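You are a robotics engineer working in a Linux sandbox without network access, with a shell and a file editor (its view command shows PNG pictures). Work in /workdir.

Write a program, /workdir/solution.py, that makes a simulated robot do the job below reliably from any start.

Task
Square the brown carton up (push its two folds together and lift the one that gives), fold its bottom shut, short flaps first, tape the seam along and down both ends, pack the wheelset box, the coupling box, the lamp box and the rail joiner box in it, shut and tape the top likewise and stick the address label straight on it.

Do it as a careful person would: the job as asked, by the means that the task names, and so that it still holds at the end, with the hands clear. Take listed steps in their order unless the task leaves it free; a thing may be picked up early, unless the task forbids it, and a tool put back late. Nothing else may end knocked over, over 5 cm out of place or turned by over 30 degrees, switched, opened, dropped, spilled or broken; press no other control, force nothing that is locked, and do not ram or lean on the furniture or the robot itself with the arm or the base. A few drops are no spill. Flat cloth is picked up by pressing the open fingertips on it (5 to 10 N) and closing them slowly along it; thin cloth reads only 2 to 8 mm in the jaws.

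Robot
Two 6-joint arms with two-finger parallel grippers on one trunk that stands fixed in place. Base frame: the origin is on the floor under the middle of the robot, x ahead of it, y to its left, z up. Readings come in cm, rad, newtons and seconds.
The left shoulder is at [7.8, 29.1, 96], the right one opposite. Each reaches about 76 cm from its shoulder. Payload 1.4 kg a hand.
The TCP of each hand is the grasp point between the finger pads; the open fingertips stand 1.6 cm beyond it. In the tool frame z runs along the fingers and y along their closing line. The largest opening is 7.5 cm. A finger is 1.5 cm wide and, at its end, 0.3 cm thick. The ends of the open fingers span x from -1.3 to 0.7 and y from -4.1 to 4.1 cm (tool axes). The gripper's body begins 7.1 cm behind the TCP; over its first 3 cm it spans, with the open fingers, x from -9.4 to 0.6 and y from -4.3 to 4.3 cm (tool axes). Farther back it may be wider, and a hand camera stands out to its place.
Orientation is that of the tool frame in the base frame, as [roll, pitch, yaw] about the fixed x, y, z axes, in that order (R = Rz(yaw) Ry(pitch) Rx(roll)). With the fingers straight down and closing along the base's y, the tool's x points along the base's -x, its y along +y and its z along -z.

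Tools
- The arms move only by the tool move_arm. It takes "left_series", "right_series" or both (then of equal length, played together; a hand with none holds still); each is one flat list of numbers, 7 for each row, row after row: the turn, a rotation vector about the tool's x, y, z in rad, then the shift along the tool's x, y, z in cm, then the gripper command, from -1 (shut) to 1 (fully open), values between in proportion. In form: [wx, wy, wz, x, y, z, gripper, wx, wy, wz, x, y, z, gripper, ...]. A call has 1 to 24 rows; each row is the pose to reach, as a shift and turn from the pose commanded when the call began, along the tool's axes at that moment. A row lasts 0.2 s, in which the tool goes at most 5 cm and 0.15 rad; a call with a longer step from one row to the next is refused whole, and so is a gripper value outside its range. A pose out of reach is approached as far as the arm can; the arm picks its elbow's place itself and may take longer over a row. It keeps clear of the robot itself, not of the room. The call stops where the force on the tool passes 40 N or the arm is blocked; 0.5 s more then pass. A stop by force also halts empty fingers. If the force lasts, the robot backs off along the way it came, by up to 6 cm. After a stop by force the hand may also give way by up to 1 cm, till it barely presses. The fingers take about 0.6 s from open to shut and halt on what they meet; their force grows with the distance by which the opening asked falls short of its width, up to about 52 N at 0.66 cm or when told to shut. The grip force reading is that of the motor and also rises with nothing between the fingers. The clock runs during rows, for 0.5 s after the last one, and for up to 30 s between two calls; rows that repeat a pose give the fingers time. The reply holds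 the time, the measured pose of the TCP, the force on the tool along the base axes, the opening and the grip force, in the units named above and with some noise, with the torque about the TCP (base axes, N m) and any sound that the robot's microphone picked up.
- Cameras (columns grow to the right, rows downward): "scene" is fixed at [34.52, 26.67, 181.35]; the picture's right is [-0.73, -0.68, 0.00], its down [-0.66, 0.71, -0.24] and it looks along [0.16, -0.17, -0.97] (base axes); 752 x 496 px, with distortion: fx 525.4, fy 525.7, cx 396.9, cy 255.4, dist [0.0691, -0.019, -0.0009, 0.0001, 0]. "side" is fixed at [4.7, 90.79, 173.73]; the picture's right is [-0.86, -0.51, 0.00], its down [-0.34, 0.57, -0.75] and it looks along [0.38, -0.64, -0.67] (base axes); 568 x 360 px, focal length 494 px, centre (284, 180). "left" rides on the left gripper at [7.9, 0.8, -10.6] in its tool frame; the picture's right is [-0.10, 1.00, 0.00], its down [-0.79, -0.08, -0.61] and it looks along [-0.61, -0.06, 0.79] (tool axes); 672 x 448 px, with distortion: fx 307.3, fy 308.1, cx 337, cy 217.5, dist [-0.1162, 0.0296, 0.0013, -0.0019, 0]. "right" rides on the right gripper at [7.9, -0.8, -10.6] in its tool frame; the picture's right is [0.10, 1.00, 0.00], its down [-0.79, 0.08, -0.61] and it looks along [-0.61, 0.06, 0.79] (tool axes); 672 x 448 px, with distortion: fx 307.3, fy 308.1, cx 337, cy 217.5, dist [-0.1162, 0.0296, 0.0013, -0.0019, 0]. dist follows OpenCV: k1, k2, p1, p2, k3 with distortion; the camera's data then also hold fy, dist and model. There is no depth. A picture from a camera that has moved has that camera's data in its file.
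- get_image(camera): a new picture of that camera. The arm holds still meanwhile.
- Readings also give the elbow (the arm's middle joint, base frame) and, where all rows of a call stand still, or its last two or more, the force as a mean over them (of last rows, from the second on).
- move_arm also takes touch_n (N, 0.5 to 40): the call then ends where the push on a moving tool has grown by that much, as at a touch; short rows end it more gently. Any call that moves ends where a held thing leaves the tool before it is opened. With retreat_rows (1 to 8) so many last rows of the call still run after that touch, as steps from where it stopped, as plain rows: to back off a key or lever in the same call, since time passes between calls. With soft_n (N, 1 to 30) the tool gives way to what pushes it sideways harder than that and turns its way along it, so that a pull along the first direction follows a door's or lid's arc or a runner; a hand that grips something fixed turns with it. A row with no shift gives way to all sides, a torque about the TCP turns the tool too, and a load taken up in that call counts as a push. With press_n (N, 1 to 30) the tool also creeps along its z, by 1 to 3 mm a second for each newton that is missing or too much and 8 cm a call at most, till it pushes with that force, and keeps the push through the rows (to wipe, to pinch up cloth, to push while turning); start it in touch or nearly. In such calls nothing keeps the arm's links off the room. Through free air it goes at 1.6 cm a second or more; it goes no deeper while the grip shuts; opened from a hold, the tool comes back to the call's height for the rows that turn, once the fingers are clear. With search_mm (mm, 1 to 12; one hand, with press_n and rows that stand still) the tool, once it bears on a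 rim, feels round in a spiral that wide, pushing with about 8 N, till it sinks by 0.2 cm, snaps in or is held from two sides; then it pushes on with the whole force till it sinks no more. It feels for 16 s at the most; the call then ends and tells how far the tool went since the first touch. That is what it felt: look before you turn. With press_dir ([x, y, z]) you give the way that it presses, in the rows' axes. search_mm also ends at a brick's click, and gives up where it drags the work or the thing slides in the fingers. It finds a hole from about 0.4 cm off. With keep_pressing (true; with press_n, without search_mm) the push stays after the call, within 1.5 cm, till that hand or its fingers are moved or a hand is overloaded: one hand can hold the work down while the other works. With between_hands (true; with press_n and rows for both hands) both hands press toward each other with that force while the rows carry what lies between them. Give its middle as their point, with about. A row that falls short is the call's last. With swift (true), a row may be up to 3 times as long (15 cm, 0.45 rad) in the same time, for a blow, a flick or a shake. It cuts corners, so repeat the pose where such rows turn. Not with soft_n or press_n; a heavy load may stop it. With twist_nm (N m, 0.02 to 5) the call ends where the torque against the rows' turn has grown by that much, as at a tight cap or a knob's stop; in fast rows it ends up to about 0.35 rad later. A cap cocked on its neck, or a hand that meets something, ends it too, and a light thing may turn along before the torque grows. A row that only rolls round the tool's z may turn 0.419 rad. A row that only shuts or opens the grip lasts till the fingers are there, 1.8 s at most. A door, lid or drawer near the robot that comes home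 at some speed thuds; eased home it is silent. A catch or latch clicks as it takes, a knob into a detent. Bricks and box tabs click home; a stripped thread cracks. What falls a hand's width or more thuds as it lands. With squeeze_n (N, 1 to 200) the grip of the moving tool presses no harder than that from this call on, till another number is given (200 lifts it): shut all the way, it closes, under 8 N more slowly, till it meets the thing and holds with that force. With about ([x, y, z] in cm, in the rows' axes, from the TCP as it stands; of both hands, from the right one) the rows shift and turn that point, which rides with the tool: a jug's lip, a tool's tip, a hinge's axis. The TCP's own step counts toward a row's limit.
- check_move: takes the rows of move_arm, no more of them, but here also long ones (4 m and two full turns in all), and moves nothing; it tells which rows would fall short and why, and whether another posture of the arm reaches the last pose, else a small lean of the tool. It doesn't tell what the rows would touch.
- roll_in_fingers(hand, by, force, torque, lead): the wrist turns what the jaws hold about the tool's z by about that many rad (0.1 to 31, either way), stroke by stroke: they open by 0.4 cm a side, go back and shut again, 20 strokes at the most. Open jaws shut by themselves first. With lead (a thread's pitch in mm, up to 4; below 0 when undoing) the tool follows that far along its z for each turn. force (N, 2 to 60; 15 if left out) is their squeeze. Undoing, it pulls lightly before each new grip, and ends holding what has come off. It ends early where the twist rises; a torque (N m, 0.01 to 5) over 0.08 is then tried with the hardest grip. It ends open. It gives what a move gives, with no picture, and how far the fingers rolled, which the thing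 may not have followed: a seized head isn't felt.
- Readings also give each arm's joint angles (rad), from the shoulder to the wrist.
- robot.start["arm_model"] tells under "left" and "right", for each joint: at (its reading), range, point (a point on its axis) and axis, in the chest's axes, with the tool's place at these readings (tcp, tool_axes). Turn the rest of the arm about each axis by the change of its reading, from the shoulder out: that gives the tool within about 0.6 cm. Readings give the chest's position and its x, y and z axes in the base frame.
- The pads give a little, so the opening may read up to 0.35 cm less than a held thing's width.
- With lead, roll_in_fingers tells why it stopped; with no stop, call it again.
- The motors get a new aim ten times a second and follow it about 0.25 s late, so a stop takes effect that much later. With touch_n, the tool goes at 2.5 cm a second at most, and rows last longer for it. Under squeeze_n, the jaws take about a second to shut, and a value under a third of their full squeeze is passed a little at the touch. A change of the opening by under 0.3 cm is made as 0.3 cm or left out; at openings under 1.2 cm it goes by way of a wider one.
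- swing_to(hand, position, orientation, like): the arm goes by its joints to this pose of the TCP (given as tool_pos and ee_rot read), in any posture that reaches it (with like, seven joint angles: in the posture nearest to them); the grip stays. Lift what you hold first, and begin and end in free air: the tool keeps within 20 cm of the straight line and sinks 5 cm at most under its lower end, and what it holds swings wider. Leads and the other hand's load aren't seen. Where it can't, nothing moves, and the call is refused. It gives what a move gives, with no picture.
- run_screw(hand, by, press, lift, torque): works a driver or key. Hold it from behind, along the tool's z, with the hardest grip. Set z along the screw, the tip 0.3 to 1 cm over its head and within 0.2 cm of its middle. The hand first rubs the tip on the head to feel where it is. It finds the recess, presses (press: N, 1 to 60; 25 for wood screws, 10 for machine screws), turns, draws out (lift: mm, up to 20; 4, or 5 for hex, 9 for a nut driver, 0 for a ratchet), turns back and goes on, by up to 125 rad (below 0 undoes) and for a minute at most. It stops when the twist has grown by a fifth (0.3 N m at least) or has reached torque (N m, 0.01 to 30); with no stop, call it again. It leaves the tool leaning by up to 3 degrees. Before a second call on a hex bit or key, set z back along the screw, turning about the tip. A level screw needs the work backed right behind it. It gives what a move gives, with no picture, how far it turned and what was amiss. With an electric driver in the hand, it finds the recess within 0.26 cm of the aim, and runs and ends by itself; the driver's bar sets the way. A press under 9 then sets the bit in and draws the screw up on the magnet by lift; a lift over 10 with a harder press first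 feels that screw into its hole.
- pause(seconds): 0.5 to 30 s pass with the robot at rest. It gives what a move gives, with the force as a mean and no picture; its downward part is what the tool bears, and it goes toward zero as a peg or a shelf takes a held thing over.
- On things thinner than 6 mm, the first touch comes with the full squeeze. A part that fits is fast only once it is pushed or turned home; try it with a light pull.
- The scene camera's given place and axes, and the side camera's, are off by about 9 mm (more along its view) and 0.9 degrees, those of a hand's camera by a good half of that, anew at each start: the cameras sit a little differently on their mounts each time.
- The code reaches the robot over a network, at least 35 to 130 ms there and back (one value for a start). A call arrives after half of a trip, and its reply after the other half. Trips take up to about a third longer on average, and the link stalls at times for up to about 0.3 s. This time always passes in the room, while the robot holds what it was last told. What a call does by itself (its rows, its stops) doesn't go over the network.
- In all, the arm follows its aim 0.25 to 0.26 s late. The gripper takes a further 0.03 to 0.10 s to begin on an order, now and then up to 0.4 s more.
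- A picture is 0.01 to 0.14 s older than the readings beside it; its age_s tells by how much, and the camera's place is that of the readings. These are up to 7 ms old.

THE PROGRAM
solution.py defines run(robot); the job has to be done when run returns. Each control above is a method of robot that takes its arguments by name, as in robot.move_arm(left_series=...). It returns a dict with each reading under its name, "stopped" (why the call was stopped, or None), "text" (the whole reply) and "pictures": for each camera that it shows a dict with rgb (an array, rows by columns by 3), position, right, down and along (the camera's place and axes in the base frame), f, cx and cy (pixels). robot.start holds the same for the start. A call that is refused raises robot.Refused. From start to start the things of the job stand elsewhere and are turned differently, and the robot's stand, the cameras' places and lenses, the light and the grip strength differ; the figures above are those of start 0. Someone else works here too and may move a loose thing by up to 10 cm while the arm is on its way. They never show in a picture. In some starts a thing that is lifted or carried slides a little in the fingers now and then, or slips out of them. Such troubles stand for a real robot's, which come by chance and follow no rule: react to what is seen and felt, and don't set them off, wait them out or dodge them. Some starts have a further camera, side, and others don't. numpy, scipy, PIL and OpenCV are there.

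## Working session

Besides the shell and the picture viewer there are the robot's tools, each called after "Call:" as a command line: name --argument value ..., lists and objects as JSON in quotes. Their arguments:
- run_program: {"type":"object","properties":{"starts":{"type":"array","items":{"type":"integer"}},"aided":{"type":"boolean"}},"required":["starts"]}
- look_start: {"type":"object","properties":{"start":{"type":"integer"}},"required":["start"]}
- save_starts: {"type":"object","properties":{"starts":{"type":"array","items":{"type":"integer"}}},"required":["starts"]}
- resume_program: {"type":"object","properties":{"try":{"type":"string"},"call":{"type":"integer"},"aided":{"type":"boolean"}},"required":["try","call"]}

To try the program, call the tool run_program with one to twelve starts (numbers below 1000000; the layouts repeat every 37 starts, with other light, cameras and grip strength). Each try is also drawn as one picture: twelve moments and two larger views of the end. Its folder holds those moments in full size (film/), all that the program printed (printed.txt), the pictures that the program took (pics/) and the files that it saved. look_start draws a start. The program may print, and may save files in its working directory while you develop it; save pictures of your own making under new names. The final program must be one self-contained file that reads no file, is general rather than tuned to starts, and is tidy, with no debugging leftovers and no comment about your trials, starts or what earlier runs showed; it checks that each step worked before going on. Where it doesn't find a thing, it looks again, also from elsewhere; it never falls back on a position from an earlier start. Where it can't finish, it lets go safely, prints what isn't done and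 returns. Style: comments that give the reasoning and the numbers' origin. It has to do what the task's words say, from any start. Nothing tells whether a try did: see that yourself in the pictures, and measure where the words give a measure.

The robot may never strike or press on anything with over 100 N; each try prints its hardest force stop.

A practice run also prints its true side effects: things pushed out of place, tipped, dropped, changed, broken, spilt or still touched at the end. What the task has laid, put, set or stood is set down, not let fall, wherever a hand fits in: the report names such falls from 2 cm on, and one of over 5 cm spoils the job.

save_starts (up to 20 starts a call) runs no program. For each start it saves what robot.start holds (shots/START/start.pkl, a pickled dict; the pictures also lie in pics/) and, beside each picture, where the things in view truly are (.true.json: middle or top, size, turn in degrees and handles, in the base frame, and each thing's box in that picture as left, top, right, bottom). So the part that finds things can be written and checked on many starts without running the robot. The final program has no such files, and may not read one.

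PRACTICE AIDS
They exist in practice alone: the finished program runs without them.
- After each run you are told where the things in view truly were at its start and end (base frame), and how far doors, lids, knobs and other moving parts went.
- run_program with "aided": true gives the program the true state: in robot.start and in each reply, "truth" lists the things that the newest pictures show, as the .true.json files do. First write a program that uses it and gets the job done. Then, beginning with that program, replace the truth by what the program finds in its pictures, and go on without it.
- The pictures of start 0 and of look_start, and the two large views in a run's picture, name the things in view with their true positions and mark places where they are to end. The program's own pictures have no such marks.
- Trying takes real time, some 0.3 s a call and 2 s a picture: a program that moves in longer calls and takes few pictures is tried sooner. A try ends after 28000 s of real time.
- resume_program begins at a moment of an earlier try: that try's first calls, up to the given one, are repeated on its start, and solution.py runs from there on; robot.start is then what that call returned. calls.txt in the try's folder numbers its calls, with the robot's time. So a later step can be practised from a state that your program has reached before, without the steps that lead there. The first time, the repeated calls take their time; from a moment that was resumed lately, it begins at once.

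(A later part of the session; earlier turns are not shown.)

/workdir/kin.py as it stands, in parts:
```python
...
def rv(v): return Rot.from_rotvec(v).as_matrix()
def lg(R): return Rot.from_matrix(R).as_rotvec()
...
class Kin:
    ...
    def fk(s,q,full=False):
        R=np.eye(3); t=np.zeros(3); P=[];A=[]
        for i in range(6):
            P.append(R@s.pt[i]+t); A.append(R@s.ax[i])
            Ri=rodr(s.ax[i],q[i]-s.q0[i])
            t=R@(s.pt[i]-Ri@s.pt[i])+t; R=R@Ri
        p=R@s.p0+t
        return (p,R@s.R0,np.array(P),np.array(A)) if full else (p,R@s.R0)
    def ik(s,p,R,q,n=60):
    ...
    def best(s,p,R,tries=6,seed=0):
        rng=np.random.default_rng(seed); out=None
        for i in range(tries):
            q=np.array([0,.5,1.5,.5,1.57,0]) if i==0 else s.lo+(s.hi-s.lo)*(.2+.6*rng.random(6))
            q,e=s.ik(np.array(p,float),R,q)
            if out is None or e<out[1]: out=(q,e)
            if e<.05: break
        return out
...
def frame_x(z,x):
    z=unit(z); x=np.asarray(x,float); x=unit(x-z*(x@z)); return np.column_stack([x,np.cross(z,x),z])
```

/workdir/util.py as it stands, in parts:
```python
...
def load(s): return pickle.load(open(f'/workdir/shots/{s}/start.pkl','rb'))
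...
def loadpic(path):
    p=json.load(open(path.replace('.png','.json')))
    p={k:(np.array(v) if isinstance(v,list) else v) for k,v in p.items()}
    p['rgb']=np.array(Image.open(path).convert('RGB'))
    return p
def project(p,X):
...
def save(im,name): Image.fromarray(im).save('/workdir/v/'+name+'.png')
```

Call:
run_program --starts '[32]' --aided true

```text
start 32: the program ran to its end; ended at 25 s after 22 calls; force stops 0; side effects: none; picture: runs/003_start32/film.png
truly, at the start (base frame, cm): brown carton middle [43.0, 15.5, 80.2], turned -90.0 degrees; wheelset box middle [40.0, -17.7, 83.1], turned 0.0 degrees; brown carton inside top [39.0, 15.5, 87.6], turned -90.0 degrees; coupling box middle [39.9, -27.1, 82.6], turned 2.0 degrees; lamp box middle [50.3, -17.7, 82.8], turned -2.0 degrees; rail joiner box middle [50.0, -27.1, 82.7], turned -2.0 degrees; address label middle [62.0, -22.5, 88.9], turned -90.0 degrees; brown carton left bottom flap middle [35.1, 18.8, 80.8], turned to 0.0 degrees (shut 90.0, open 0.0); brown carton front bottom flap middle [34.7, 15.5, 80.2], turned to 0.0 degrees (shut 90.0, open 0.0); brown carton left wall middle [43.0, 18.8, 80.8], turned to 2.0 degrees (shut 90.0, open 0.0); red tape gun middle [46.0, 37.5, 82.9], turned 0.0 degrees; brown carton left top flap middle [50.9, 18.8, 80.8], turned to 0.0 degrees (shut 90.0, open 0.0); brown carton front top flap middle [51.3, 15.5, 80.2], turned to 0.0 degrees (shut 90.0, open 0.0); brown carton back bottom flap middle [34.7, 1.0, 81.1], turned to 0.0 degrees (shut 90.0, open 0.0); brown carton back wall middle [43.0, 1.0, 81.1], turned to 178.0 degrees (shut 90.0, open 0.0); brown carton right bottom flap middle [35.1, -2.3, 80.4], turned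 to -0.0 degrees (shut 90.0, open 0.0)
truly, at the end (base frame, cm): brown carton middle [43.0, 15.5, 80.2], turned -90.0 degrees; wheelset box middle [40.0, -17.7, 83.1], turned 0.0 degrees; brown carton inside top [39.0, 15.5, 87.6], turned -90.0 degrees; coupling box middle [39.9, -27.1, 82.6], turned 2.0 degrees; lamp box middle [50.3, -17.7, 82.8], turned -2.0 degrees; rail joiner box middle [50.0, -27.1, 82.7], turned -2.0 degrees; address label middle [62.0, -22.5, 88.9], turned -90.0 degrees; spares board middle [51.0, -22.5, 80.7], turned -90.0 degrees; red tape gun middle [46.0, 37.5, 82.9], turned 0.0 degrees; label feeder middle [64.6, -22.5, 85.1], turned -90.0 degrees; brown carton right top flap middle [50.9, -2.3, 80.4], turned to -0.0 degrees (shut 90.0, open 0.0); brown carton left bottom flap middle [35.1, 18.8, 80.8], turned to 0.0 degrees (shut 90.0, open 0.0); brown carton left wall middle [43.0, 18.8, 80.8], turned to 2.0 degrees (shut 90.0, open 0.0); brown carton back wall middle [43.0, 1.0, 81.1], turned to 178.0 degrees (shut 90.0, open 0.0); brown carton back bottom flap middle [34.7, 1.0, 81.1], turned to 0.0 degrees (shut 90.0, open 0.0); brown carton left top flap middle [50.9, 18.8, 80.8], turned to 0.0 degrees (shut 90.0, open 0.0)
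truly, parts that move: brown carton left bottom flap turns from 90 (shut) to 0 (open) degrees: 0 at the start, 0 to 0 on the way, 0 at the end; brown carton front bottom flap turns from 90 (shut) to 0 (open) degrees: 0 at the start, 0 to 0 on the way, 0 at the end; brown carton left wall turns from 90 (shut) to 0 (open) degrees: 2 at the start, 2 to 2 on the way, 2 at the end; brown carton left top flap turns from 90 (shut) to 0 (open) degrees: 0 at the start, 0 to 0 on the way, 0 at the end; brown carton front top flap turns from 90 (shut) to 0 (open) degrees: 0 at the start, 0 to 0 on the way, 0 at the end; brown carton back bottom flap turns from 90 (shut) to 0 (open) degrees: 0 at the start, 0 to 0 on the way, 0 at the end; brown carton back wall turns from 90 (shut) to 0 (open) degrees: 178 at the start, 178 to 178 on the way, 178 at the end; brown carton right bottom flap turns from 90 (shut) to 0 (open) degrees: -0 at the start, -0 to -0 on the way, -0 at the end
4.99, 102.77]
left_ee_rot: [3.136, 0.007, -3.14]
left_ft_force: [-0.7, -0.1, -1.2]
left_ft_torque: [0.0, 0.03, 0.01]
left_gripper_width: 7.51
left_grasp_force: 0.1
left_joint angles: [-0.15, 0.234, 0.0, 1.374, 1.529, 1.574, -0.148]
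left_elbow: [14.0, 31.21, 121.73]
left hand out of reach, approached as far as the arm can: row 3 (row 3: joint 4 at its end (1 is at the shoulder); short by 1.3 cm and 0.0 rad)
right_tool_pos: [25.26, -46.83, 102.81]
right_ee_rot: [-3.131, -0.002, 3.138]
right_ft_force: [-1.0, 0.0, -0.5]
right_ft_torque: [-0.02, -0.05, -0.01]
right_gripper_width: 7.51
right_grasp_force: 0.0
right_joint angles: [-0.613, 0.08, 0.0, 1.552, 1.506, 1.581, -0.611]
right_elbow: [9.42, -32.41, 122.29]
left joints allow a turn about the tool's z of: [1.92, -2.269]
chest position: [0.0, -0.01, 95.98]
chest axes: [[1.0, 0.0, 0.0], [0.0, 1.0, 0.0], [0.0, 0.0, 1.0]] dict_keys(['stopped', 'text', 't', 'left_tool_pos', 'left_ee_rot', 'left_ft_force', 'left_ft_torque', 'left_gripper_width', 'left_grasp_force', 'left_joint angles', 'left_elbow', 'left hand out of reach, approached as far as the arm can', 'right_tool_pos', 'right_ee_rot', 'right_ft_force', 'right_ft_torque', 'right_gripper_width', 'right_grasp_force', 'right_joint angles', 'right_elbow', "left joints allow a turn about the tool's z of", 'chest position', 'chest axes', 'truth', 'pictures'])
taken dict_keys(['stopped', 'text', 'taken', 'truth', 'pictures'])
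left [45. 38. 98.] err [-0.98 -1.06 -0.2 ] [ 0.3 -0.4 -0. ] None [-3.5, 0.2, -1.9] 2.8 []
left [52. 38. 93.] err [-5.12 -0.86  2.52] [ 0.3 -0.4 -0.1] None [-2.3, 0.3, -0.1] 3.8 []
left [52. 28. 90.] err [-4.99 -0.89  2.7 ] [-0.1 -0.4 -0.3] None [-1.8, 0.3, -0.8] 7.4 []
left [55. 27. 86.] err [-5.12 -0.99  2.52] [-0.  -0.2 -0.4] None [-3.2, 1.7, -0.1] 8.4 []
left [52. 38. 98.] err [-4.64 -2.37  0.89] [ 4.8 -5.6 11.4] None [-1.7, 0.1, -1.3] 11.8 []
left [53. 48. 90.] err [-6.05 -1.84  1.66] [ 4.8 -5.4 11.4] None [-3.4, -1.5, -0.5] 15.2 []
left [ 45.  45. 100.] err [-6.04 -3.98  0.53] [ 4.6 -5.8 11. ] None [-2.4, -0.5, -0.6] 18.6 []
right [ 40. -28. 100.] err [0.1  0.11 0.09] [0.2 0.  0.2] None [-2.7, 0.2, -2.3] 20.9 []
right [ 52. -28.  95.] err [-7.32  0.21  3.  ] [ 0.3 -0.8  0. ] None [-2.6, -0.5, 0.0] 22.1 []
right [ 50. -28.  90.] err [-7.38  0.01  2.72] [ 0.3 -0.3  0.1] None [2.3, 0.3, -0.4] 24.5 []
right hand would fall short: row 1 (row 1: the arm is stretched; short by 9.6 cm and 0.0 rad; no clear posture reaches the last pose from here)
```

```bash
cd /workdir; ls runs/003_start32 runs/003_start32/*/; head -c 1200 runs/003_start32/printed.txt; head -c 1500 runs/003_start32/calls.txt; cat > mont.py <<'E'
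import sys,glob
from PIL import Image, ImageDraw
def mont(files,out,cols=2,w=672):
    ims=[Image.open(f).convert('RGB') for f in files]
    ims=[im.resize((w,int(im.height*w/im.width)),Image.LANCZOS) for im in ims]
    h=max(i.height for i in ims); rows=(len(ims)+cols-1)//cols
    W=Image.new('RGB',(w*cols,h*rows))
    for i,(im,f) in enumerate(zip(ims,files)):
        ImageDraw.Draw(im).text((4,4),f.split('/')[-1],fill=(255,255,0)); W.paste(im,((i%cols)*w,(i//cols)*h))
    W.save(out)
if __name__=='__main__':
    mont(sys.argv[3:],'/workdir/v/m.png',int(sys.argv[1]),int(sys.argv[2]))
E
python3 mont.py 3 600 runs/003_start32/pics/*_{left,right}.png
```

```text
runs/003_start32:
calls.txt
film
film.png
pics
printed.txt
solution.py

runs/003_start32/film/:
00_0s.png
01_0s.png
02_7s.png
03_7s.png
04_15s.png
05_15s.png
06_21s.png
07_21s.png
08_25s.png
09_25s.png
10_25s.png
11_25s.png

runs/003_start32/pics/:
000_left.json
000_left.png
000_right.json
000_right.png
000_scene.json
000_scene.png
000_side.json
000_side.png
002_left.json
002_left.png
004_left.json
004_left.png
006_left.json
006_left.png
009_left.json
009_left.png
011_left.json
011_left.png
015_left.json
015_left.png
019_right.json
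019_right.png
021_right.json
021_right.png
023_right.json
023_right.png
025_scene.json
025_scene.png
/workdir/runs/003_start32 ['.link', 'solution.py', 'printed.txt', 'pics'] True ['Refused', 'start']
left [ 35.  36. 103.] err [-0.8  -1.01 -0.23] [ 0.3 -0.4  0.1] None [-0.7, -0.1, -1.2] 1.2 []
t: 1.2
left_tool_pos: [34.2, 34.99, 102.77]
left_ee_rot: [3.136, 0.007, -3.14]
left_ft_force: [-0.7, -0.1, -1.2]
left_ft_torque: [0.0, 0.03, 0.01]
left_gripper_width: 7.51
left_grasp_force: 0.1
left_joint angles: [-0.15, 0.234, 0.0, 1.374, 1.529, 1.574, -0.148]
left_elbow: [14.0, 31.21, 121.73]
left hand out of reach, approached as far as the arm can: row 3 (row 3: joint 4 at its end (1 is at the shoulder); short by 1.3 cm and 0.0 rad)
right_tool_pos: [25.26, -46.83, 102.81]
right_ee_rot: [-3.131, -0.002, 3.138]
right_ft_force: [-1.0, 0.0, -0.5]
right_ft_torque: [-0.02, -0.05, -0.01]
right_gripper_width: 7.51
right_grasp_force: 0.0
right_joint angles: [-0.613, 0.08, 0.0, 1.552, 1.506, 1.581, -0.611]
right_elbow: [9.42, -32.41, 122.29]
left joints allow a turn about the tool's z of: [1.92, -2.269]
chest position: [0.0, -0.01, 95.98]
chest axes: [[1.0, 0.0, 0.0], [0.0, 1.0, 0.0], [0.0, 0.0, 1.0]] dict_keys(['stopped', 'text', 't', 'left_tool_pos', 'left_ee_rot', 'left_ft_force', 'left_ft_torqu1 1.2 s move_arm
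2 1.2 s get_image
3 2.8 s move_arm
4 2.8 s get_image
5 3.8 s move_arm
6 3.8 s get_image
7 7.4 s move_arm
8 7.4 s get_image
9 8.4 s move_arm
10 8.5 s get_image
11 11.8 s move_arm
12 15.2 s move_arm
13 15.2 s get_image
14 18.6 s move_arm
15 20.9 s move_arm
16 20.9 s get_image
17 22.1 s move_arm
18 22.1 s get_image
19 24.5 s move_arm
20 24.6 s get_image
21 24.6 s check_move
22 24.6 s get_image
```

View /workdir/v/m.png

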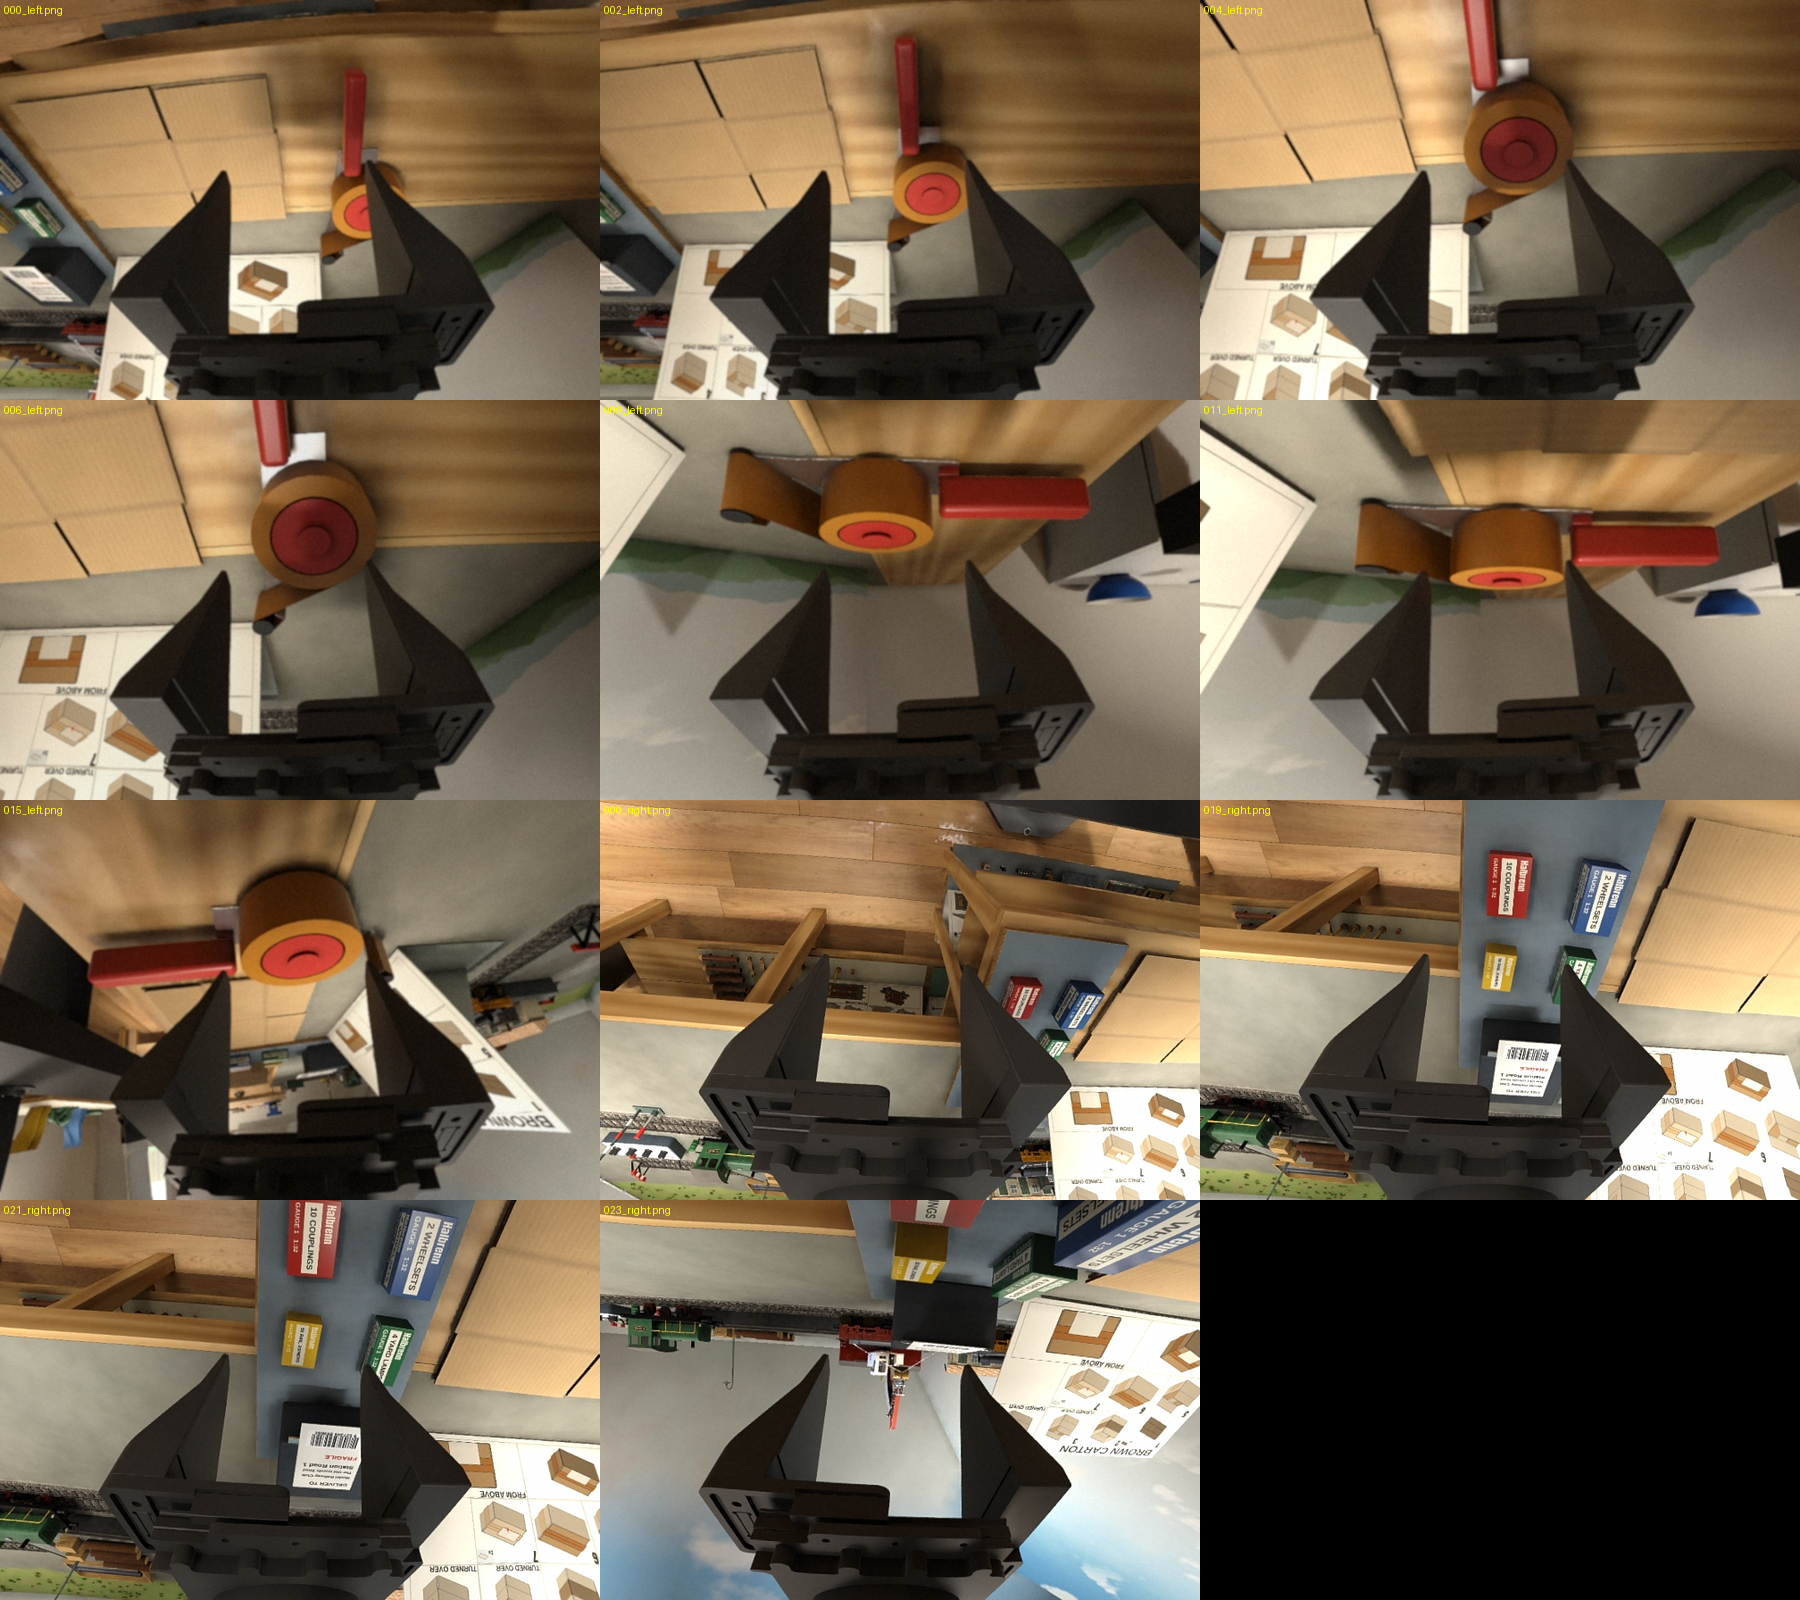

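```bash
cd /workdir; python3 -c "
from PIL import Image
d='runs/003_start32/pics/'
W=Image.new('RGB',(1500,1000))
W.paste(Image.open(d+'009_left.png').crop((110,30,310,170)).rotate(180).resize((750,500),Image.LANCZOS),(0,0))
W.paste(Image.open(d+'006_left.png').crop((240,160,420,280)).rotate(180).resize((750,500),Image.LANCZOS),(750,0))
W.paste(Image.open(d+'015_left.png').crop((340,110,500,220)).rotate(180).resize((750,500),Image.LANCZOS),(0,500))
im=Image.open('shots/16/pics/000_scene.png').crop((30,270,230,490)).resize((455,500),Image.LANCZOS)
W.paste(im,(750,500))
W.save('v/a.png')
"
```

```text
(no output)
```

View /workdir/v/a.png

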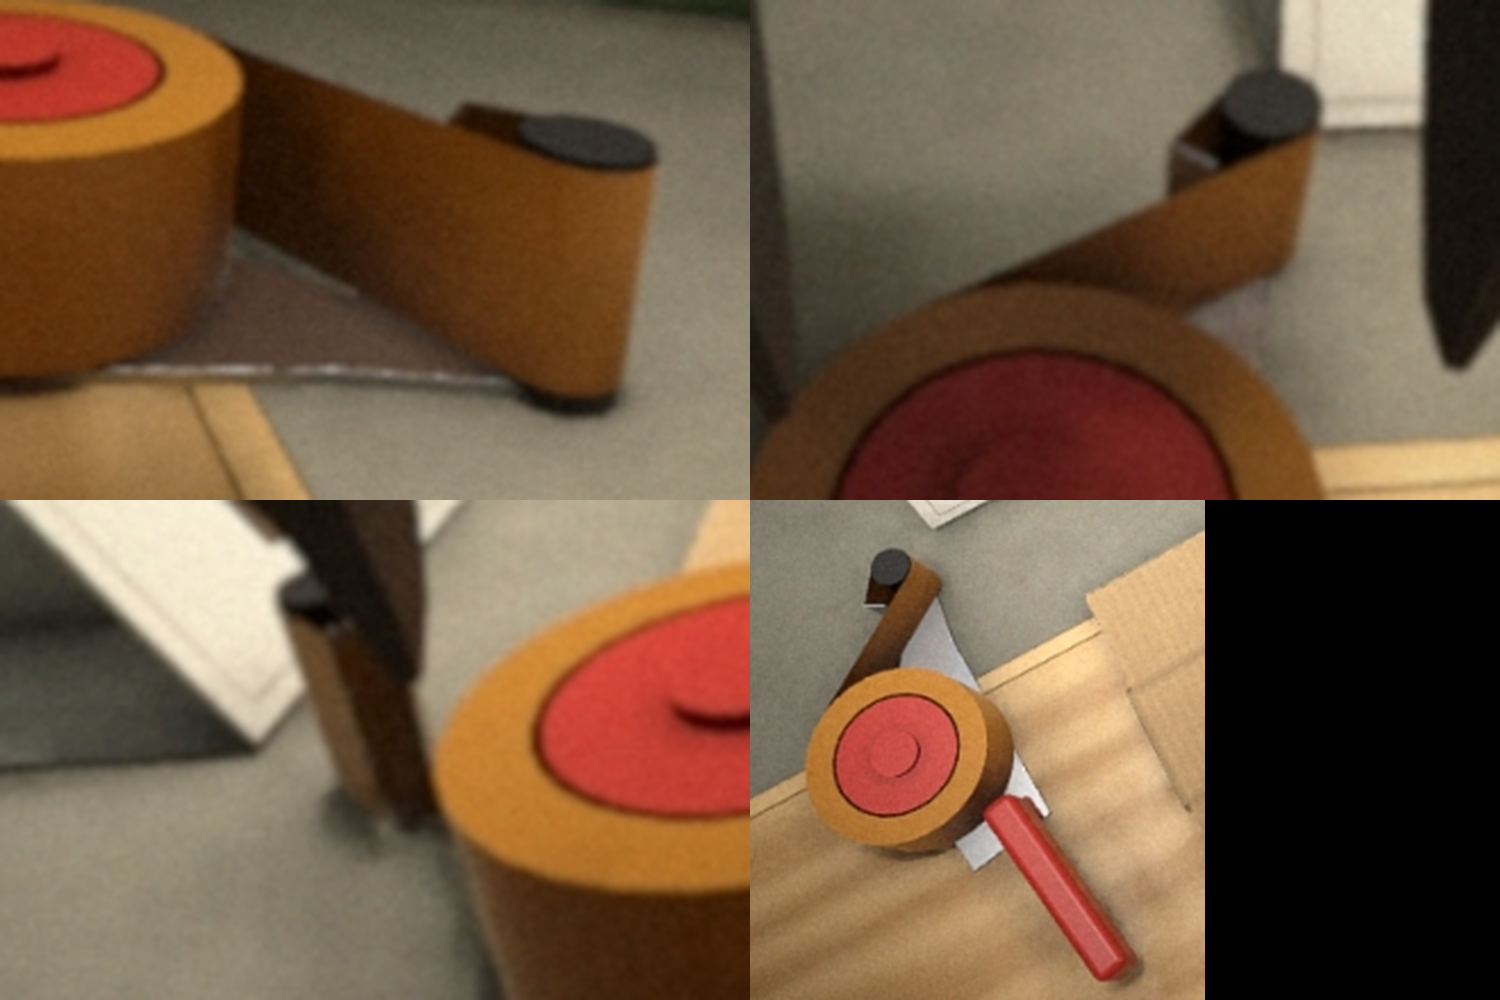

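```bash
cd /workdir; cat > lib.py <<'E'
import numpy as np, pickle, os
from kin import *
X,Y,Z=np.eye(3)
np.set_printoptions(precision=2,suppress=True,linewidth=200)
def A(*v): return np.array(v,float)
def rz(d): return rv(Z*np.radians(d))
def ry(d): return rv(Y*np.radians(d))
def rx(d): return rv(X*np.radians(d))
DOWN=frame_x(-Z,-X)
def aim(az,tilt,roll=0):
    "fingers tilted from straight down toward azimuth az; roll about the vertical before tilting"
    return rz(az)@ry(-tilt)@rz(roll)@DOWN
class Hand:
    def __init__(s,name,kin): s.name=name; s.kin=kin; s.g=1.
class Bot:
    def __init__(s,robot):
        s.r=robot; st=robot.start
        if 'arm_model' in st: model=(st['arm_model'],st['chest position'])
        else: model=pickle.load(open('/workdir/model.pkl','rb'))
        pickle.dump(model,open('/workdir/model.pkl','wb'))
        s.L=Hand('left',Kin(model[0]['left'],np.array(model[1]))); s.R=Hand('right',Kin(model[0]['right'],np.array(model[1])))
        s.n=0; s.T={}; s.verbose=True
        if 'left_tool_pos' not in st: st=robot.pause(seconds=.5); s.n+=1
        s.read(st)
        for h in (s.L,s.R): s.sync(h); h.g=1. if h.w>7.2 else -1.
    def read(s,r):
        s.last=r
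        for t in r.get('truth',{}).get('things',[]) if isinstance(r.get('truth'),dict) else r.get('truth',[]): s.T[t['name'].replace('brown carton ','')]=t
        if 'left_tool_pos' not in r: return
        for h in (s.L,s.R):
            n=h.name
            h.p=np.array(r[n+'_tool_pos']); h.Rm=Rot.from_euler('xyz',r[n+'_ee_rot']).as_matrix()
            h.q=np.array(r[n+'_joint angles'])[J]; h.F=np.array(r[n+'_ft_force']); h.M=np.array(r[n+'_ft_torque']); h.w=r[n+'_gripper_width']; h.gf=r[n+'_grasp_force']
    def sync(s,h): h.cp,h.cR=h.p.copy(),h.Rm.copy()
    def play(s,rows,**kw):
        "rows: {hand:[(p,R,g)]}"
        n=max(len(v) for v in rows.values())
        rows={h:v+[v[-1]]*(n-len(v)) for h,v in rows.items()}
        for i in range(0,n,24):
            ser={}
            for h,v in rows.items():
                ser[h.name+'_series']=[float(x) for p,R,g in v[i:i+24] for x in (*lg(h.cR.T@R),*(h.cR.T@(p-h.cp)),g)]
            r=s.r.move_arm(**ser,**kw); s.n+=1; s.read(r)
            odd=[l for l in r['text'].split('\n') if not l.startswith(('t:','left_','right_','chest')) and 'joints allow' not in l]
            short=any('out of reach' in l for l in odd)
            for h,v in rows.items():
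                h.cp,h.cR,h.g=v[i:i+24][-1]
                if s.verbose: print(f'#{s.n} t{r["t"]} {h.name[0]} cmd{h.cp} err{h.p-h.cp} {np.degrees(lg(h.Rm@h.cR.T)).round(1)} F{h.F} w{h.w} gf{h.gf}')
                if r['stopped'] or short: s.sync(h)
            if odd: print('   !!',odd)
            if r['stopped']: print('   stopped',r['stopped']); return r
        return r
    def line(s,h,pts,v=4.,w=.13,g=None):
        g=h.g if g is None else g
        out=[]; p0,R0=h.cp,h.cR
        for p,R in pts:
            p=np.array(p,float); R=R0 if R is None else R
            d=lg(R0.T@R); n=int(max(np.linalg.norm(p-p0)/v,np.linalg.norm(d)/w))+1
            out+=[(p0+(p-p0)*i/n,R0@rv(d*i/n),g) for i in range(1,n+1)]
            p0,R0=p,R
        return out
    def go(s,h,p,R=None,v=4.,g=None,**kw): return s.play({h:s.line(h,[(p,R)],v,g=g)},**kw)
    def jrows(s,h,p,R,g=None):
        g=h.g if g is None else g
        q0,e=h.kin.ik(h.cp,h.cR,h.q); q1,e=h.kin.ik(np.array(p,float),R,q0)
        if e>.1: q1,e=h.kin.best(p,R)
        if e>.1: print('   UNREACHABLE',h.name,p,e,q1)
        n=2
        while True:
            P=[h.kin.fk(q0+(q1-q0)*i/n) for i in range(n+1)]
            if all(np.linalg.norm(a[0]-b[0])<4.5 and np.linalg.norm(lg(a[1].T@b[1]))<.135 for a,b in zip(P,P[1:])): break
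            n+=1
        return [(a,b,g) for a,b in P[1:]]
    def jgo(s,h,p,R,g=None): return s.play({h:s.jrows(h,p,R,g)})
    def fix(s,h,p,R=None,n=2,tol=.15):
        p=np.array(p,float)
        for _ in range(n):
            if np.linalg.norm(p-h.p)<tol: break
            s.play({h:[(h.cp+p-h.p,h.cR if R is None else R@h.Rm.T@h.cR,h.g)]})
    def grip(s,h,g,n=3,**kw): return s.play({h:[(h.cp,h.cR,g)]*n},**kw)
    def pic(s,c='scene'):
        r=s.r.get_image(camera=c); s.n+=1; s.read(r); return r['pictures'][c]
    def state(s):
        c=s.T.get('brown carton')
        print('   CARTON',c and (c['centre'],c['yaw'],c['tilt']),{k.replace('bottom flap','B').replace('top flap','T').replace(' wall','W'):v['now'] for k,v in s.T.items() if 'now' in v})
E
cat > solution.py <<'E'
import sys; sys.path.insert(0,'/workdir')
from lib import *
def run(robot):
    b=Bot(robot); L,R=b.L,b.R
    print(type(robot.start['truth']))
    b.state()
    c=A(*b.T['brown carton']['centre'])
    lf=c+A(0,10.5,0); rf=c+A(0,-25,0)
    RL=aim(0,15,0); RR=aim(35,20,-35)
    b.play({L:b.jrows(L,lf+A(0,2,8),RL,-1),R:b.jrows(R,rf+A(0,-1.8,10),RR,-1)})
    b.pic('left'); b.pic('right'); b.pic('scene')
    b.go(L,lf+A(0,2,3)); b.go(L,lf+A(0,2,0),v=.5,touch_n=4)
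    b.go(R,rf+A(0,-1.8,3)); b.go(R,rf+A(0,-1.8,0),v=.5,touch_n=4)
    b.pic('left'); b.pic('right'); b.pic('side'); b.state()
E
```

```text
(no output)
```

Call:
run_program --starts '[31]' --aided true

```text
start 31: the program ran to its end; ended at 9 s after 11 calls; force stops 0; side effects: none; picture: runs/004_start31/film.png
truly, at the start (base frame, cm): brown carton middle [48.0, 20.5, 80.2], turned -90.0 degrees; wheelset box middle [45.0, -12.7, 83.1], turned 0.0 degrees; brown carton inside top [44.0, 20.5, 87.6], turned -90.0 degrees; coupling box middle [44.9, -22.1, 82.6], turned 2.0 degrees; lamp box middle [55.3, -12.7, 82.8], turned -2.0 degrees; rail joiner box middle [55.0, -22.1, 82.7], turned -2.0 degrees; address label middle [67.0, -17.5, 88.9], turned -90.0 degrees; spares board middle [56.0, -17.5, 80.7], turned -90.0 degrees; brown carton back bottom flap middle [39.7, 6.0, 81.1], turned to 0.0 degrees (shut 90.0, open 0.0); brown carton right bottom flap middle [40.1, 2.7, 80.4], turned to -0.0 degrees (shut 90.0, open 0.0); brown carton front bottom flap middle [39.7, 20.5, 80.2], turned to 0.0 degrees (shut 90.0, open 0.0); brown carton left bottom flap middle [40.1, 23.8, 80.8], turned to 0.0 degrees (shut 90.0, open 0.0); brown carton back wall middle [48.0, 6.0, 81.1], turned to 178.0 degrees (shut 90.0, open 0.0); label feeder middle [69.6, -17.5, 85.1], turned -90.0 degrees; brown carton right wall middle [48.0, 2.7, 80.4], turned to 2.0 degrees (shut 90.0, open 0.0); brown carton left wall middle [48.0, 23.8, 80.8], turned to 2.0 degrees (shut 90.0, open 0.0)
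truly, at the end (base frame, cm): brown carton middle [48.0, 20.5, 80.2], turned -90.0 degrees; wheelset box middle [45.0, -12.7, 83.1], turned 0.0 degrees; brown carton inside top [44.0, 20.5, 87.6], turned -90.0 degrees; coupling box middle [44.9, -22.1, 82.6], turned 2.0 degrees; lamp box middle [55.3, -12.7, 82.8], turned -2.0 degrees; rail joiner box middle [55.0, -22.1, 82.7], turned -2.0 degrees; address label middle [67.0, -17.5, 88.9], turned -90.0 degrees; brown carton left wall middle [48.0, 23.8, 80.8], turned to 2.0 degrees (shut 90.0, open 0.0); brown carton right wall middle [48.0, 2.7, 80.4], turned to 2.0 degrees (shut 90.0, open 0.0); red tape gun middle [50.9, 42.5, 82.9], turned 0.0 degrees; brown carton left bottom flap middle [40.1, 23.8, 80.8], turned to 0.0 degrees (shut 90.0, open 0.0); brown carton right bottom flap middle [40.1, 2.7, 80.4], turned to -0.0 degrees (shut 90.0, open 0.0); brown carton left top flap middle [55.9, 23.8, 80.8], turned to 0.0 degrees (shut 90.0, open 0.0); brown carton back wall middle [48.0, 6.0, 81.1], turned to 178.0 degrees (shut 90.0, open 0.0); spares board middle [56.0, -17.5, 80.7], turned -90.0 degrees; brown carton back bottom flap middle [39.7, 6.0, 81.1], turned to 0.0 degrees (shut 90.0, open 0.0)
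truly, parts that move: brown carton back bottom flap turns from 90 (shut) to 0 (open) degrees: 0 at the start, 0 to 0 on the way, 0 at the end; brown carton right bottom flap turns from 90 (shut) to 0 (open) degrees: -0 at the start, -0 to -0 on the way, -0 at the end; brown carton front bottom flap turns from 90 (shut) to 0 (open) degrees: 0 at the start, 0 to 0 on the way, 0 at the end; brown carton left bottom flap turns from 90 (shut) to 0 (open) degrees: 0 at the start, 0 to 0 on the way, 0 at the end; brown carton back wall turns from 90 (shut) to 0 (open) degrees: 178 at the start, 178 to 178 on the way, 178 at the end; brown carton right wall turns from 90 (shut) to 0 (open) degrees: 2 at the start, 2 to 2 on the way, 2 at the end; brown carton left wall turns from 90 (shut) to 0 (open) degrees: 2 at the start, 2 to 2 on the way, 2 at the end; brown carton left top flap turns from 90 (shut) to 0 (open) degrees: 0 at the start, 0 to 0 on the way, 0 at the end
<class 'list'>
   CARTON ([48.0, 20.5, 80.2], -90.0, 0) {'back B': 0.0, 'right B': -0.0, 'front B': 0.0, 'left B': 0.0, 'backW': 178.0, 'rightW': 2.0, 'leftW': 2.0}
#1 t2.5 l cmd[48.  33.  88.2] err[-0.15  0.1   0.01] [ 0.1 -0.   0. ] F[-0.3 -0.4  0.2] w0.0 gf46.7
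#1 t2.5 r cmd[48.  -6.3 90.2] err[-0.03 -0.1   0.11] [-0.2  0.   0.1] F[ 1.2 -0.2 -0.1] w0.0 gf40.4
#5 t4.0 l cmd[48.  33.  83.2] err[-0.08  0.22  0.06] [ 0.1 -0.   0.1] F[ 1.  -0.6  0.6] w0.0 gf45.9
#6 t5.8 l cmd[48.  33.  80.2] err[-0.01  0.16  1.49] [ 0.1 -0.   0. ] F[ 0.3 -0.3  0.3] w0.0 gf45.3
   !! ["stopped in row 6 (left hand): the force on the tool changed by as much as was asked; the commanded pose now lies on the row's line, as far along as the tool got"]
   stopped stopped in row 6 (left hand): the force on the tool changed by as much as was asked; the commanded pose now lies on the row's line, as far along as the tool got
#7 t6.8 r cmd[48.  -6.3 83.2] err[-0.13 -0.08  0.28] [-0.2 -0.1  0.1] F[-0.9  0.3  0.3] w0.0 gf40.2
#8 t8.6 r cmd[48.  -6.3 80.2] err[-0.12 -0.12  1.79] [-0.2 -0.1  0.1] F[0.2 0.4 1.2] w0.0 gf40.6
   !! ["stopped in row 5 (right hand): the force on the tool changed by as much as was asked; the commanded pose now lies on the row's line, as far along as the tool got"]
   stopped stopped in row 5 (right hand): the force on the tool changed by as much as was asked; the commanded pose now lies on the row's line, as far along as the tool got
   CARTON ([48.0, 20.5, 80.2], -90.0, 0) {'back B': 0.0, 'right B': -0.0, 'front B': 0.0, 'left B': 0.0, 'backW': 178.0, 'rightW': 2.0, 'leftW': 2.0, 'left T': 0.0, 'right T': -0.0, 'front T': 0.0}
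```

```bash
cd /workdir; ls runs/004_start31/pics | grep png | tr '\n' ' '; python3 mont.py 2 640 $(ls runs/004_start31/pics/*.png | tail -4)
```

```text
000_left.png 000_right.png 000_scene.png 000_side.png 002_left.png 003_right.png 004_scene.png 010_left.png 011_right.png 012_side.png 
```

View /workdir/v/m.png

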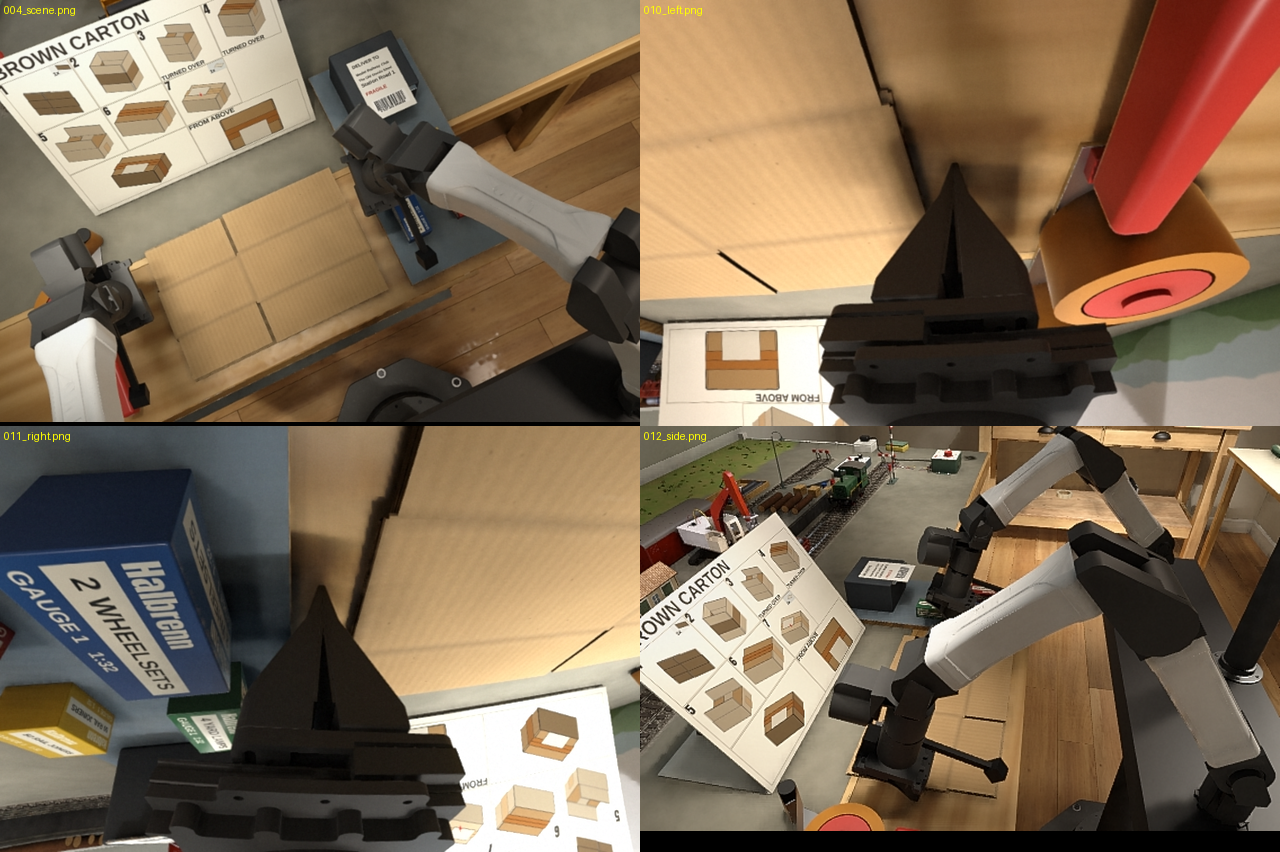

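```bash
cd /workdir; cat > solution.py <<'E'
import sys; sys.path.insert(0,'/workdir')
from lib import *
def run(robot):
    b=Bot(robot); L,R=b.L,b.R
    b.jgo(R,[38,-30,100],DOWN)
    # right camera looks along +Y : hand tilted so that view is level
    b.play({L:b.jrows(L,[32,22,92],DOWN),R:b.jrows(R,[36,-12,92],aim(90,55))})
    b.pic('right')
    b.go(L,[32,22,92],rz(90)@DOWN); b.pic('right')
    b.grip(L,-1); b.pic('right')
    b.go(L,[32,22,92],rz(0)@DOWN); b.pic('right')
E
```

```text
(no output)
```

Call:
run_program --starts '[31]'

```text
start 31: the program ran to its end; ended at 14 s after 9 calls; force stops 0; side effects: none; picture: runs/005_start31/film.png
truly, at the start (base frame, cm): brown carton middle [48.0, 20.5, 80.2], turned -90.0 degrees; wheelset box middle [45.0, -12.7, 83.1], turned 0.0 degrees; brown carton inside top [44.0, 20.5, 87.6], turned -90.0 degrees; coupling box middle [44.9, -22.1, 82.6], turned 2.0 degrees; lamp box middle [55.3, -12.7, 82.8], turned -2.0 degrees; rail joiner box middle [55.0, -22.1, 82.7], turned -2.0 degrees; address label middle [67.0, -17.5, 88.9], turned -90.0 degrees; spares board middle [56.0, -17.5, 80.7], turned -90.0 degrees; brown carton back bottom flap middle [39.7, 6.0, 81.1], turned to 0.0 degrees (shut 90.0, open 0.0); brown carton right bottom flap middle [40.1, 2.7, 80.4], turned to -0.0 degrees (shut 90.0, open 0.0); brown carton front bottom flap middle [39.7, 20.5, 80.2], turned to 0.0 degrees (shut 90.0, open 0.0); brown carton left bottom flap middle [40.1, 23.8, 80.8], turned to 0.0 degrees (shut 90.0, open 0.0); brown carton back wall middle [48.0, 6.0, 81.1], turned to 178.0 degrees (shut 90.0, open 0.0); label feeder middle [69.6, -17.5, 85.1], turned -90.0 degrees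; brown carton right wall middle [48.0, 2.7, 80.4], turned to 2.0 degrees (shut 90.0, open 0.0); brown carton left wall middle [48.0, 23.8, 80.8], turned to 2.0 degrees (shut 90.0, open 0.0)
truly, at the end (base frame, cm): brown carton middle [48.0, 20.5, 80.2], turned -90.0 degrees; wheelset box middle [45.0, -12.7, 83.1], turned 0.0 degrees; brown carton inside top [44.0, 20.5, 87.6], turned -90.0 degrees; coupling box middle [44.9, -22.1, 82.6], turned 2.0 degrees; lamp box middle [55.3, -12.7, 82.8], turned -2.0 degrees; rail joiner box middle [55.0, -22.1, 82.7], turned -2.0 degrees; address label middle [67.0, -17.5, 88.9], turned -90.0 degrees; brown carton left bottom flap middle [40.1, 23.8, 80.8], turned to 0.0 degrees (shut 90.0, open 0.0); brown carton front bottom flap middle [39.7, 20.5, 80.2], turned to 0.0 degrees (shut 90.0, open 0.0); brown carton right bottom flap middle [40.1, 2.7, 80.4], turned to -0.0 degrees (shut 90.0, open 0.0); brown carton left wall middle [48.0, 23.8, 80.8], turned to 2.0 degrees (shut 90.0, open 0.0); brown carton back bottom flap middle [39.7, 6.0, 81.1], turned to 0.0 degrees (shut 90.0, open 0.0); spares board middle [56.0, -17.5, 80.7], turned -90.0 degrees; brown carton back wall middle [48.0, 6.0, 81.1], turned to 178.0 degrees (shut 90.0, open 0.0); brown carton left top flap middle [55.9, 23.8, 80.8], turned to 0.0 degrees (shut 90.0, open 0.0); brown carton front top flap middle [56.3, 20.5, 80.2], turned to 0.0 degrees (shut 90.0, open 0.0)
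truly, parts that move: brown carton back bottom flap turns from 90 (shut) to 0 (open) degrees: 0 at the start, 0 to 0 on the way, 0 at the end; brown carton right bottom flap turns from 90 (shut) to 0 (open) degrees: -0 at the start, -0 to -0 on the way, -0 at the end; brown carton front bottom flap turns from 90 (shut) to 0 (open) degrees: 0 at the start, 0 to 0 on the way, 0 at the end; brown carton left bottom flap turns from 90 (shut) to 0 (open) degrees: 0 at the start, 0 to 0 on the way, 0 at the end; brown carton back wall turns from 90 (shut) to 0 (open) degrees: 178 at the start, 178 to 178 on the way, 178 at the end; brown carton right wall turns from 90 (shut) to 0 (open) degrees: 2 at the start, 2 to 2 on the way, 2 at the end; brown carton left wall turns from 90 (shut) to 0 (open) degrees: 2 at the start, 2 to 2 on the way, 2 at the end; brown carton left top flap turns from 90 (shut) to 0 (open) degrees: 0 at the start, 0 to 0 on the way, 0 at the end
#1 t1.4 r cmd[ 38. -30. 100.] err[ 0.   -0.15 -0.01] [-0.1  0.1  0.1] F[ 0.6  0.7 -0.4] w7.5 gf0.0
#2 t4.9 l cmd[32. 22. 92.] err[ 0.05 -0.02  0.07] [ 0.3 -0.2 -0. ] F[ 0.1 -0.5 -1. ] w7.5 gf0.1
#2 t4.9 r cmd[ 36. -12.  92.] err[ 0.02 -0.07  0.15] [-0.1  0.1 -0.2] F[ 0.4 -0.1  1.6] w7.5 gf0.0
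#4 t8.3 l cmd[32. 22. 92.] err[ 0.04 -0.01 -0.03] [ 0.2  0.  -0.3] F[ 1.2 -0.4 -0.5] w7.5 gf0.2
#6 t10.3 l cmd[32. 22. 92.] err[ 0.01  0.03 -0.04] [ 0.1  0.  -0. ] F[ 0.6 -0.4  0.8] w0.0 gf46.4
#8 t13.7 l cmd[32. 22. 92.] err[0.04 0.02 0.  ] [0.2 0.1 0.2] F[-2.1  1.2 -1.3] w0.0 gf45.8
```

```bash
cd /workdir; python3 -c "
from util import *
fs=sorted(glob.glob('runs/005_start31/pics/*_right.png'))[1:]
out=[]
for f in fs:
    p=loadpic(f); s=14
    xs=16+np.arange(int(34*s))/s; zs=122-np.arange(int(34*s))/s
    Zz,Xx=np.meshgrid(zs,xs,indexing='ij')
    uv=project(p,np.stack([Xx,0*Xx+22,Zz],-1)).astype(np.float32)
    im=cv2.remap(p['rgb'],uv[...,0],uv[...,1],cv2.INTER_CUBIC)
    im=(255*(im/255.)**.55).astype(np.uint8)
    for x in range(-15,18,5):
        c=int((32+x-16)*s); im[::4,c]=(0,255,255); cv2.putText(im,str(x),(c,12),0,.45,(0,255,255))
    for z in range(0,30,5):
        r=int((122-92-z)*s); im[r,::4]=(0,255,255); cv2.putText(im,str(z),(0,r),0,.45,(0,255,255))
    out.append(im)
save(np.vstack([np.hstack(out[:2]),np.hstack(out[2:])]),'a')
"
```

```text
(no output)
```

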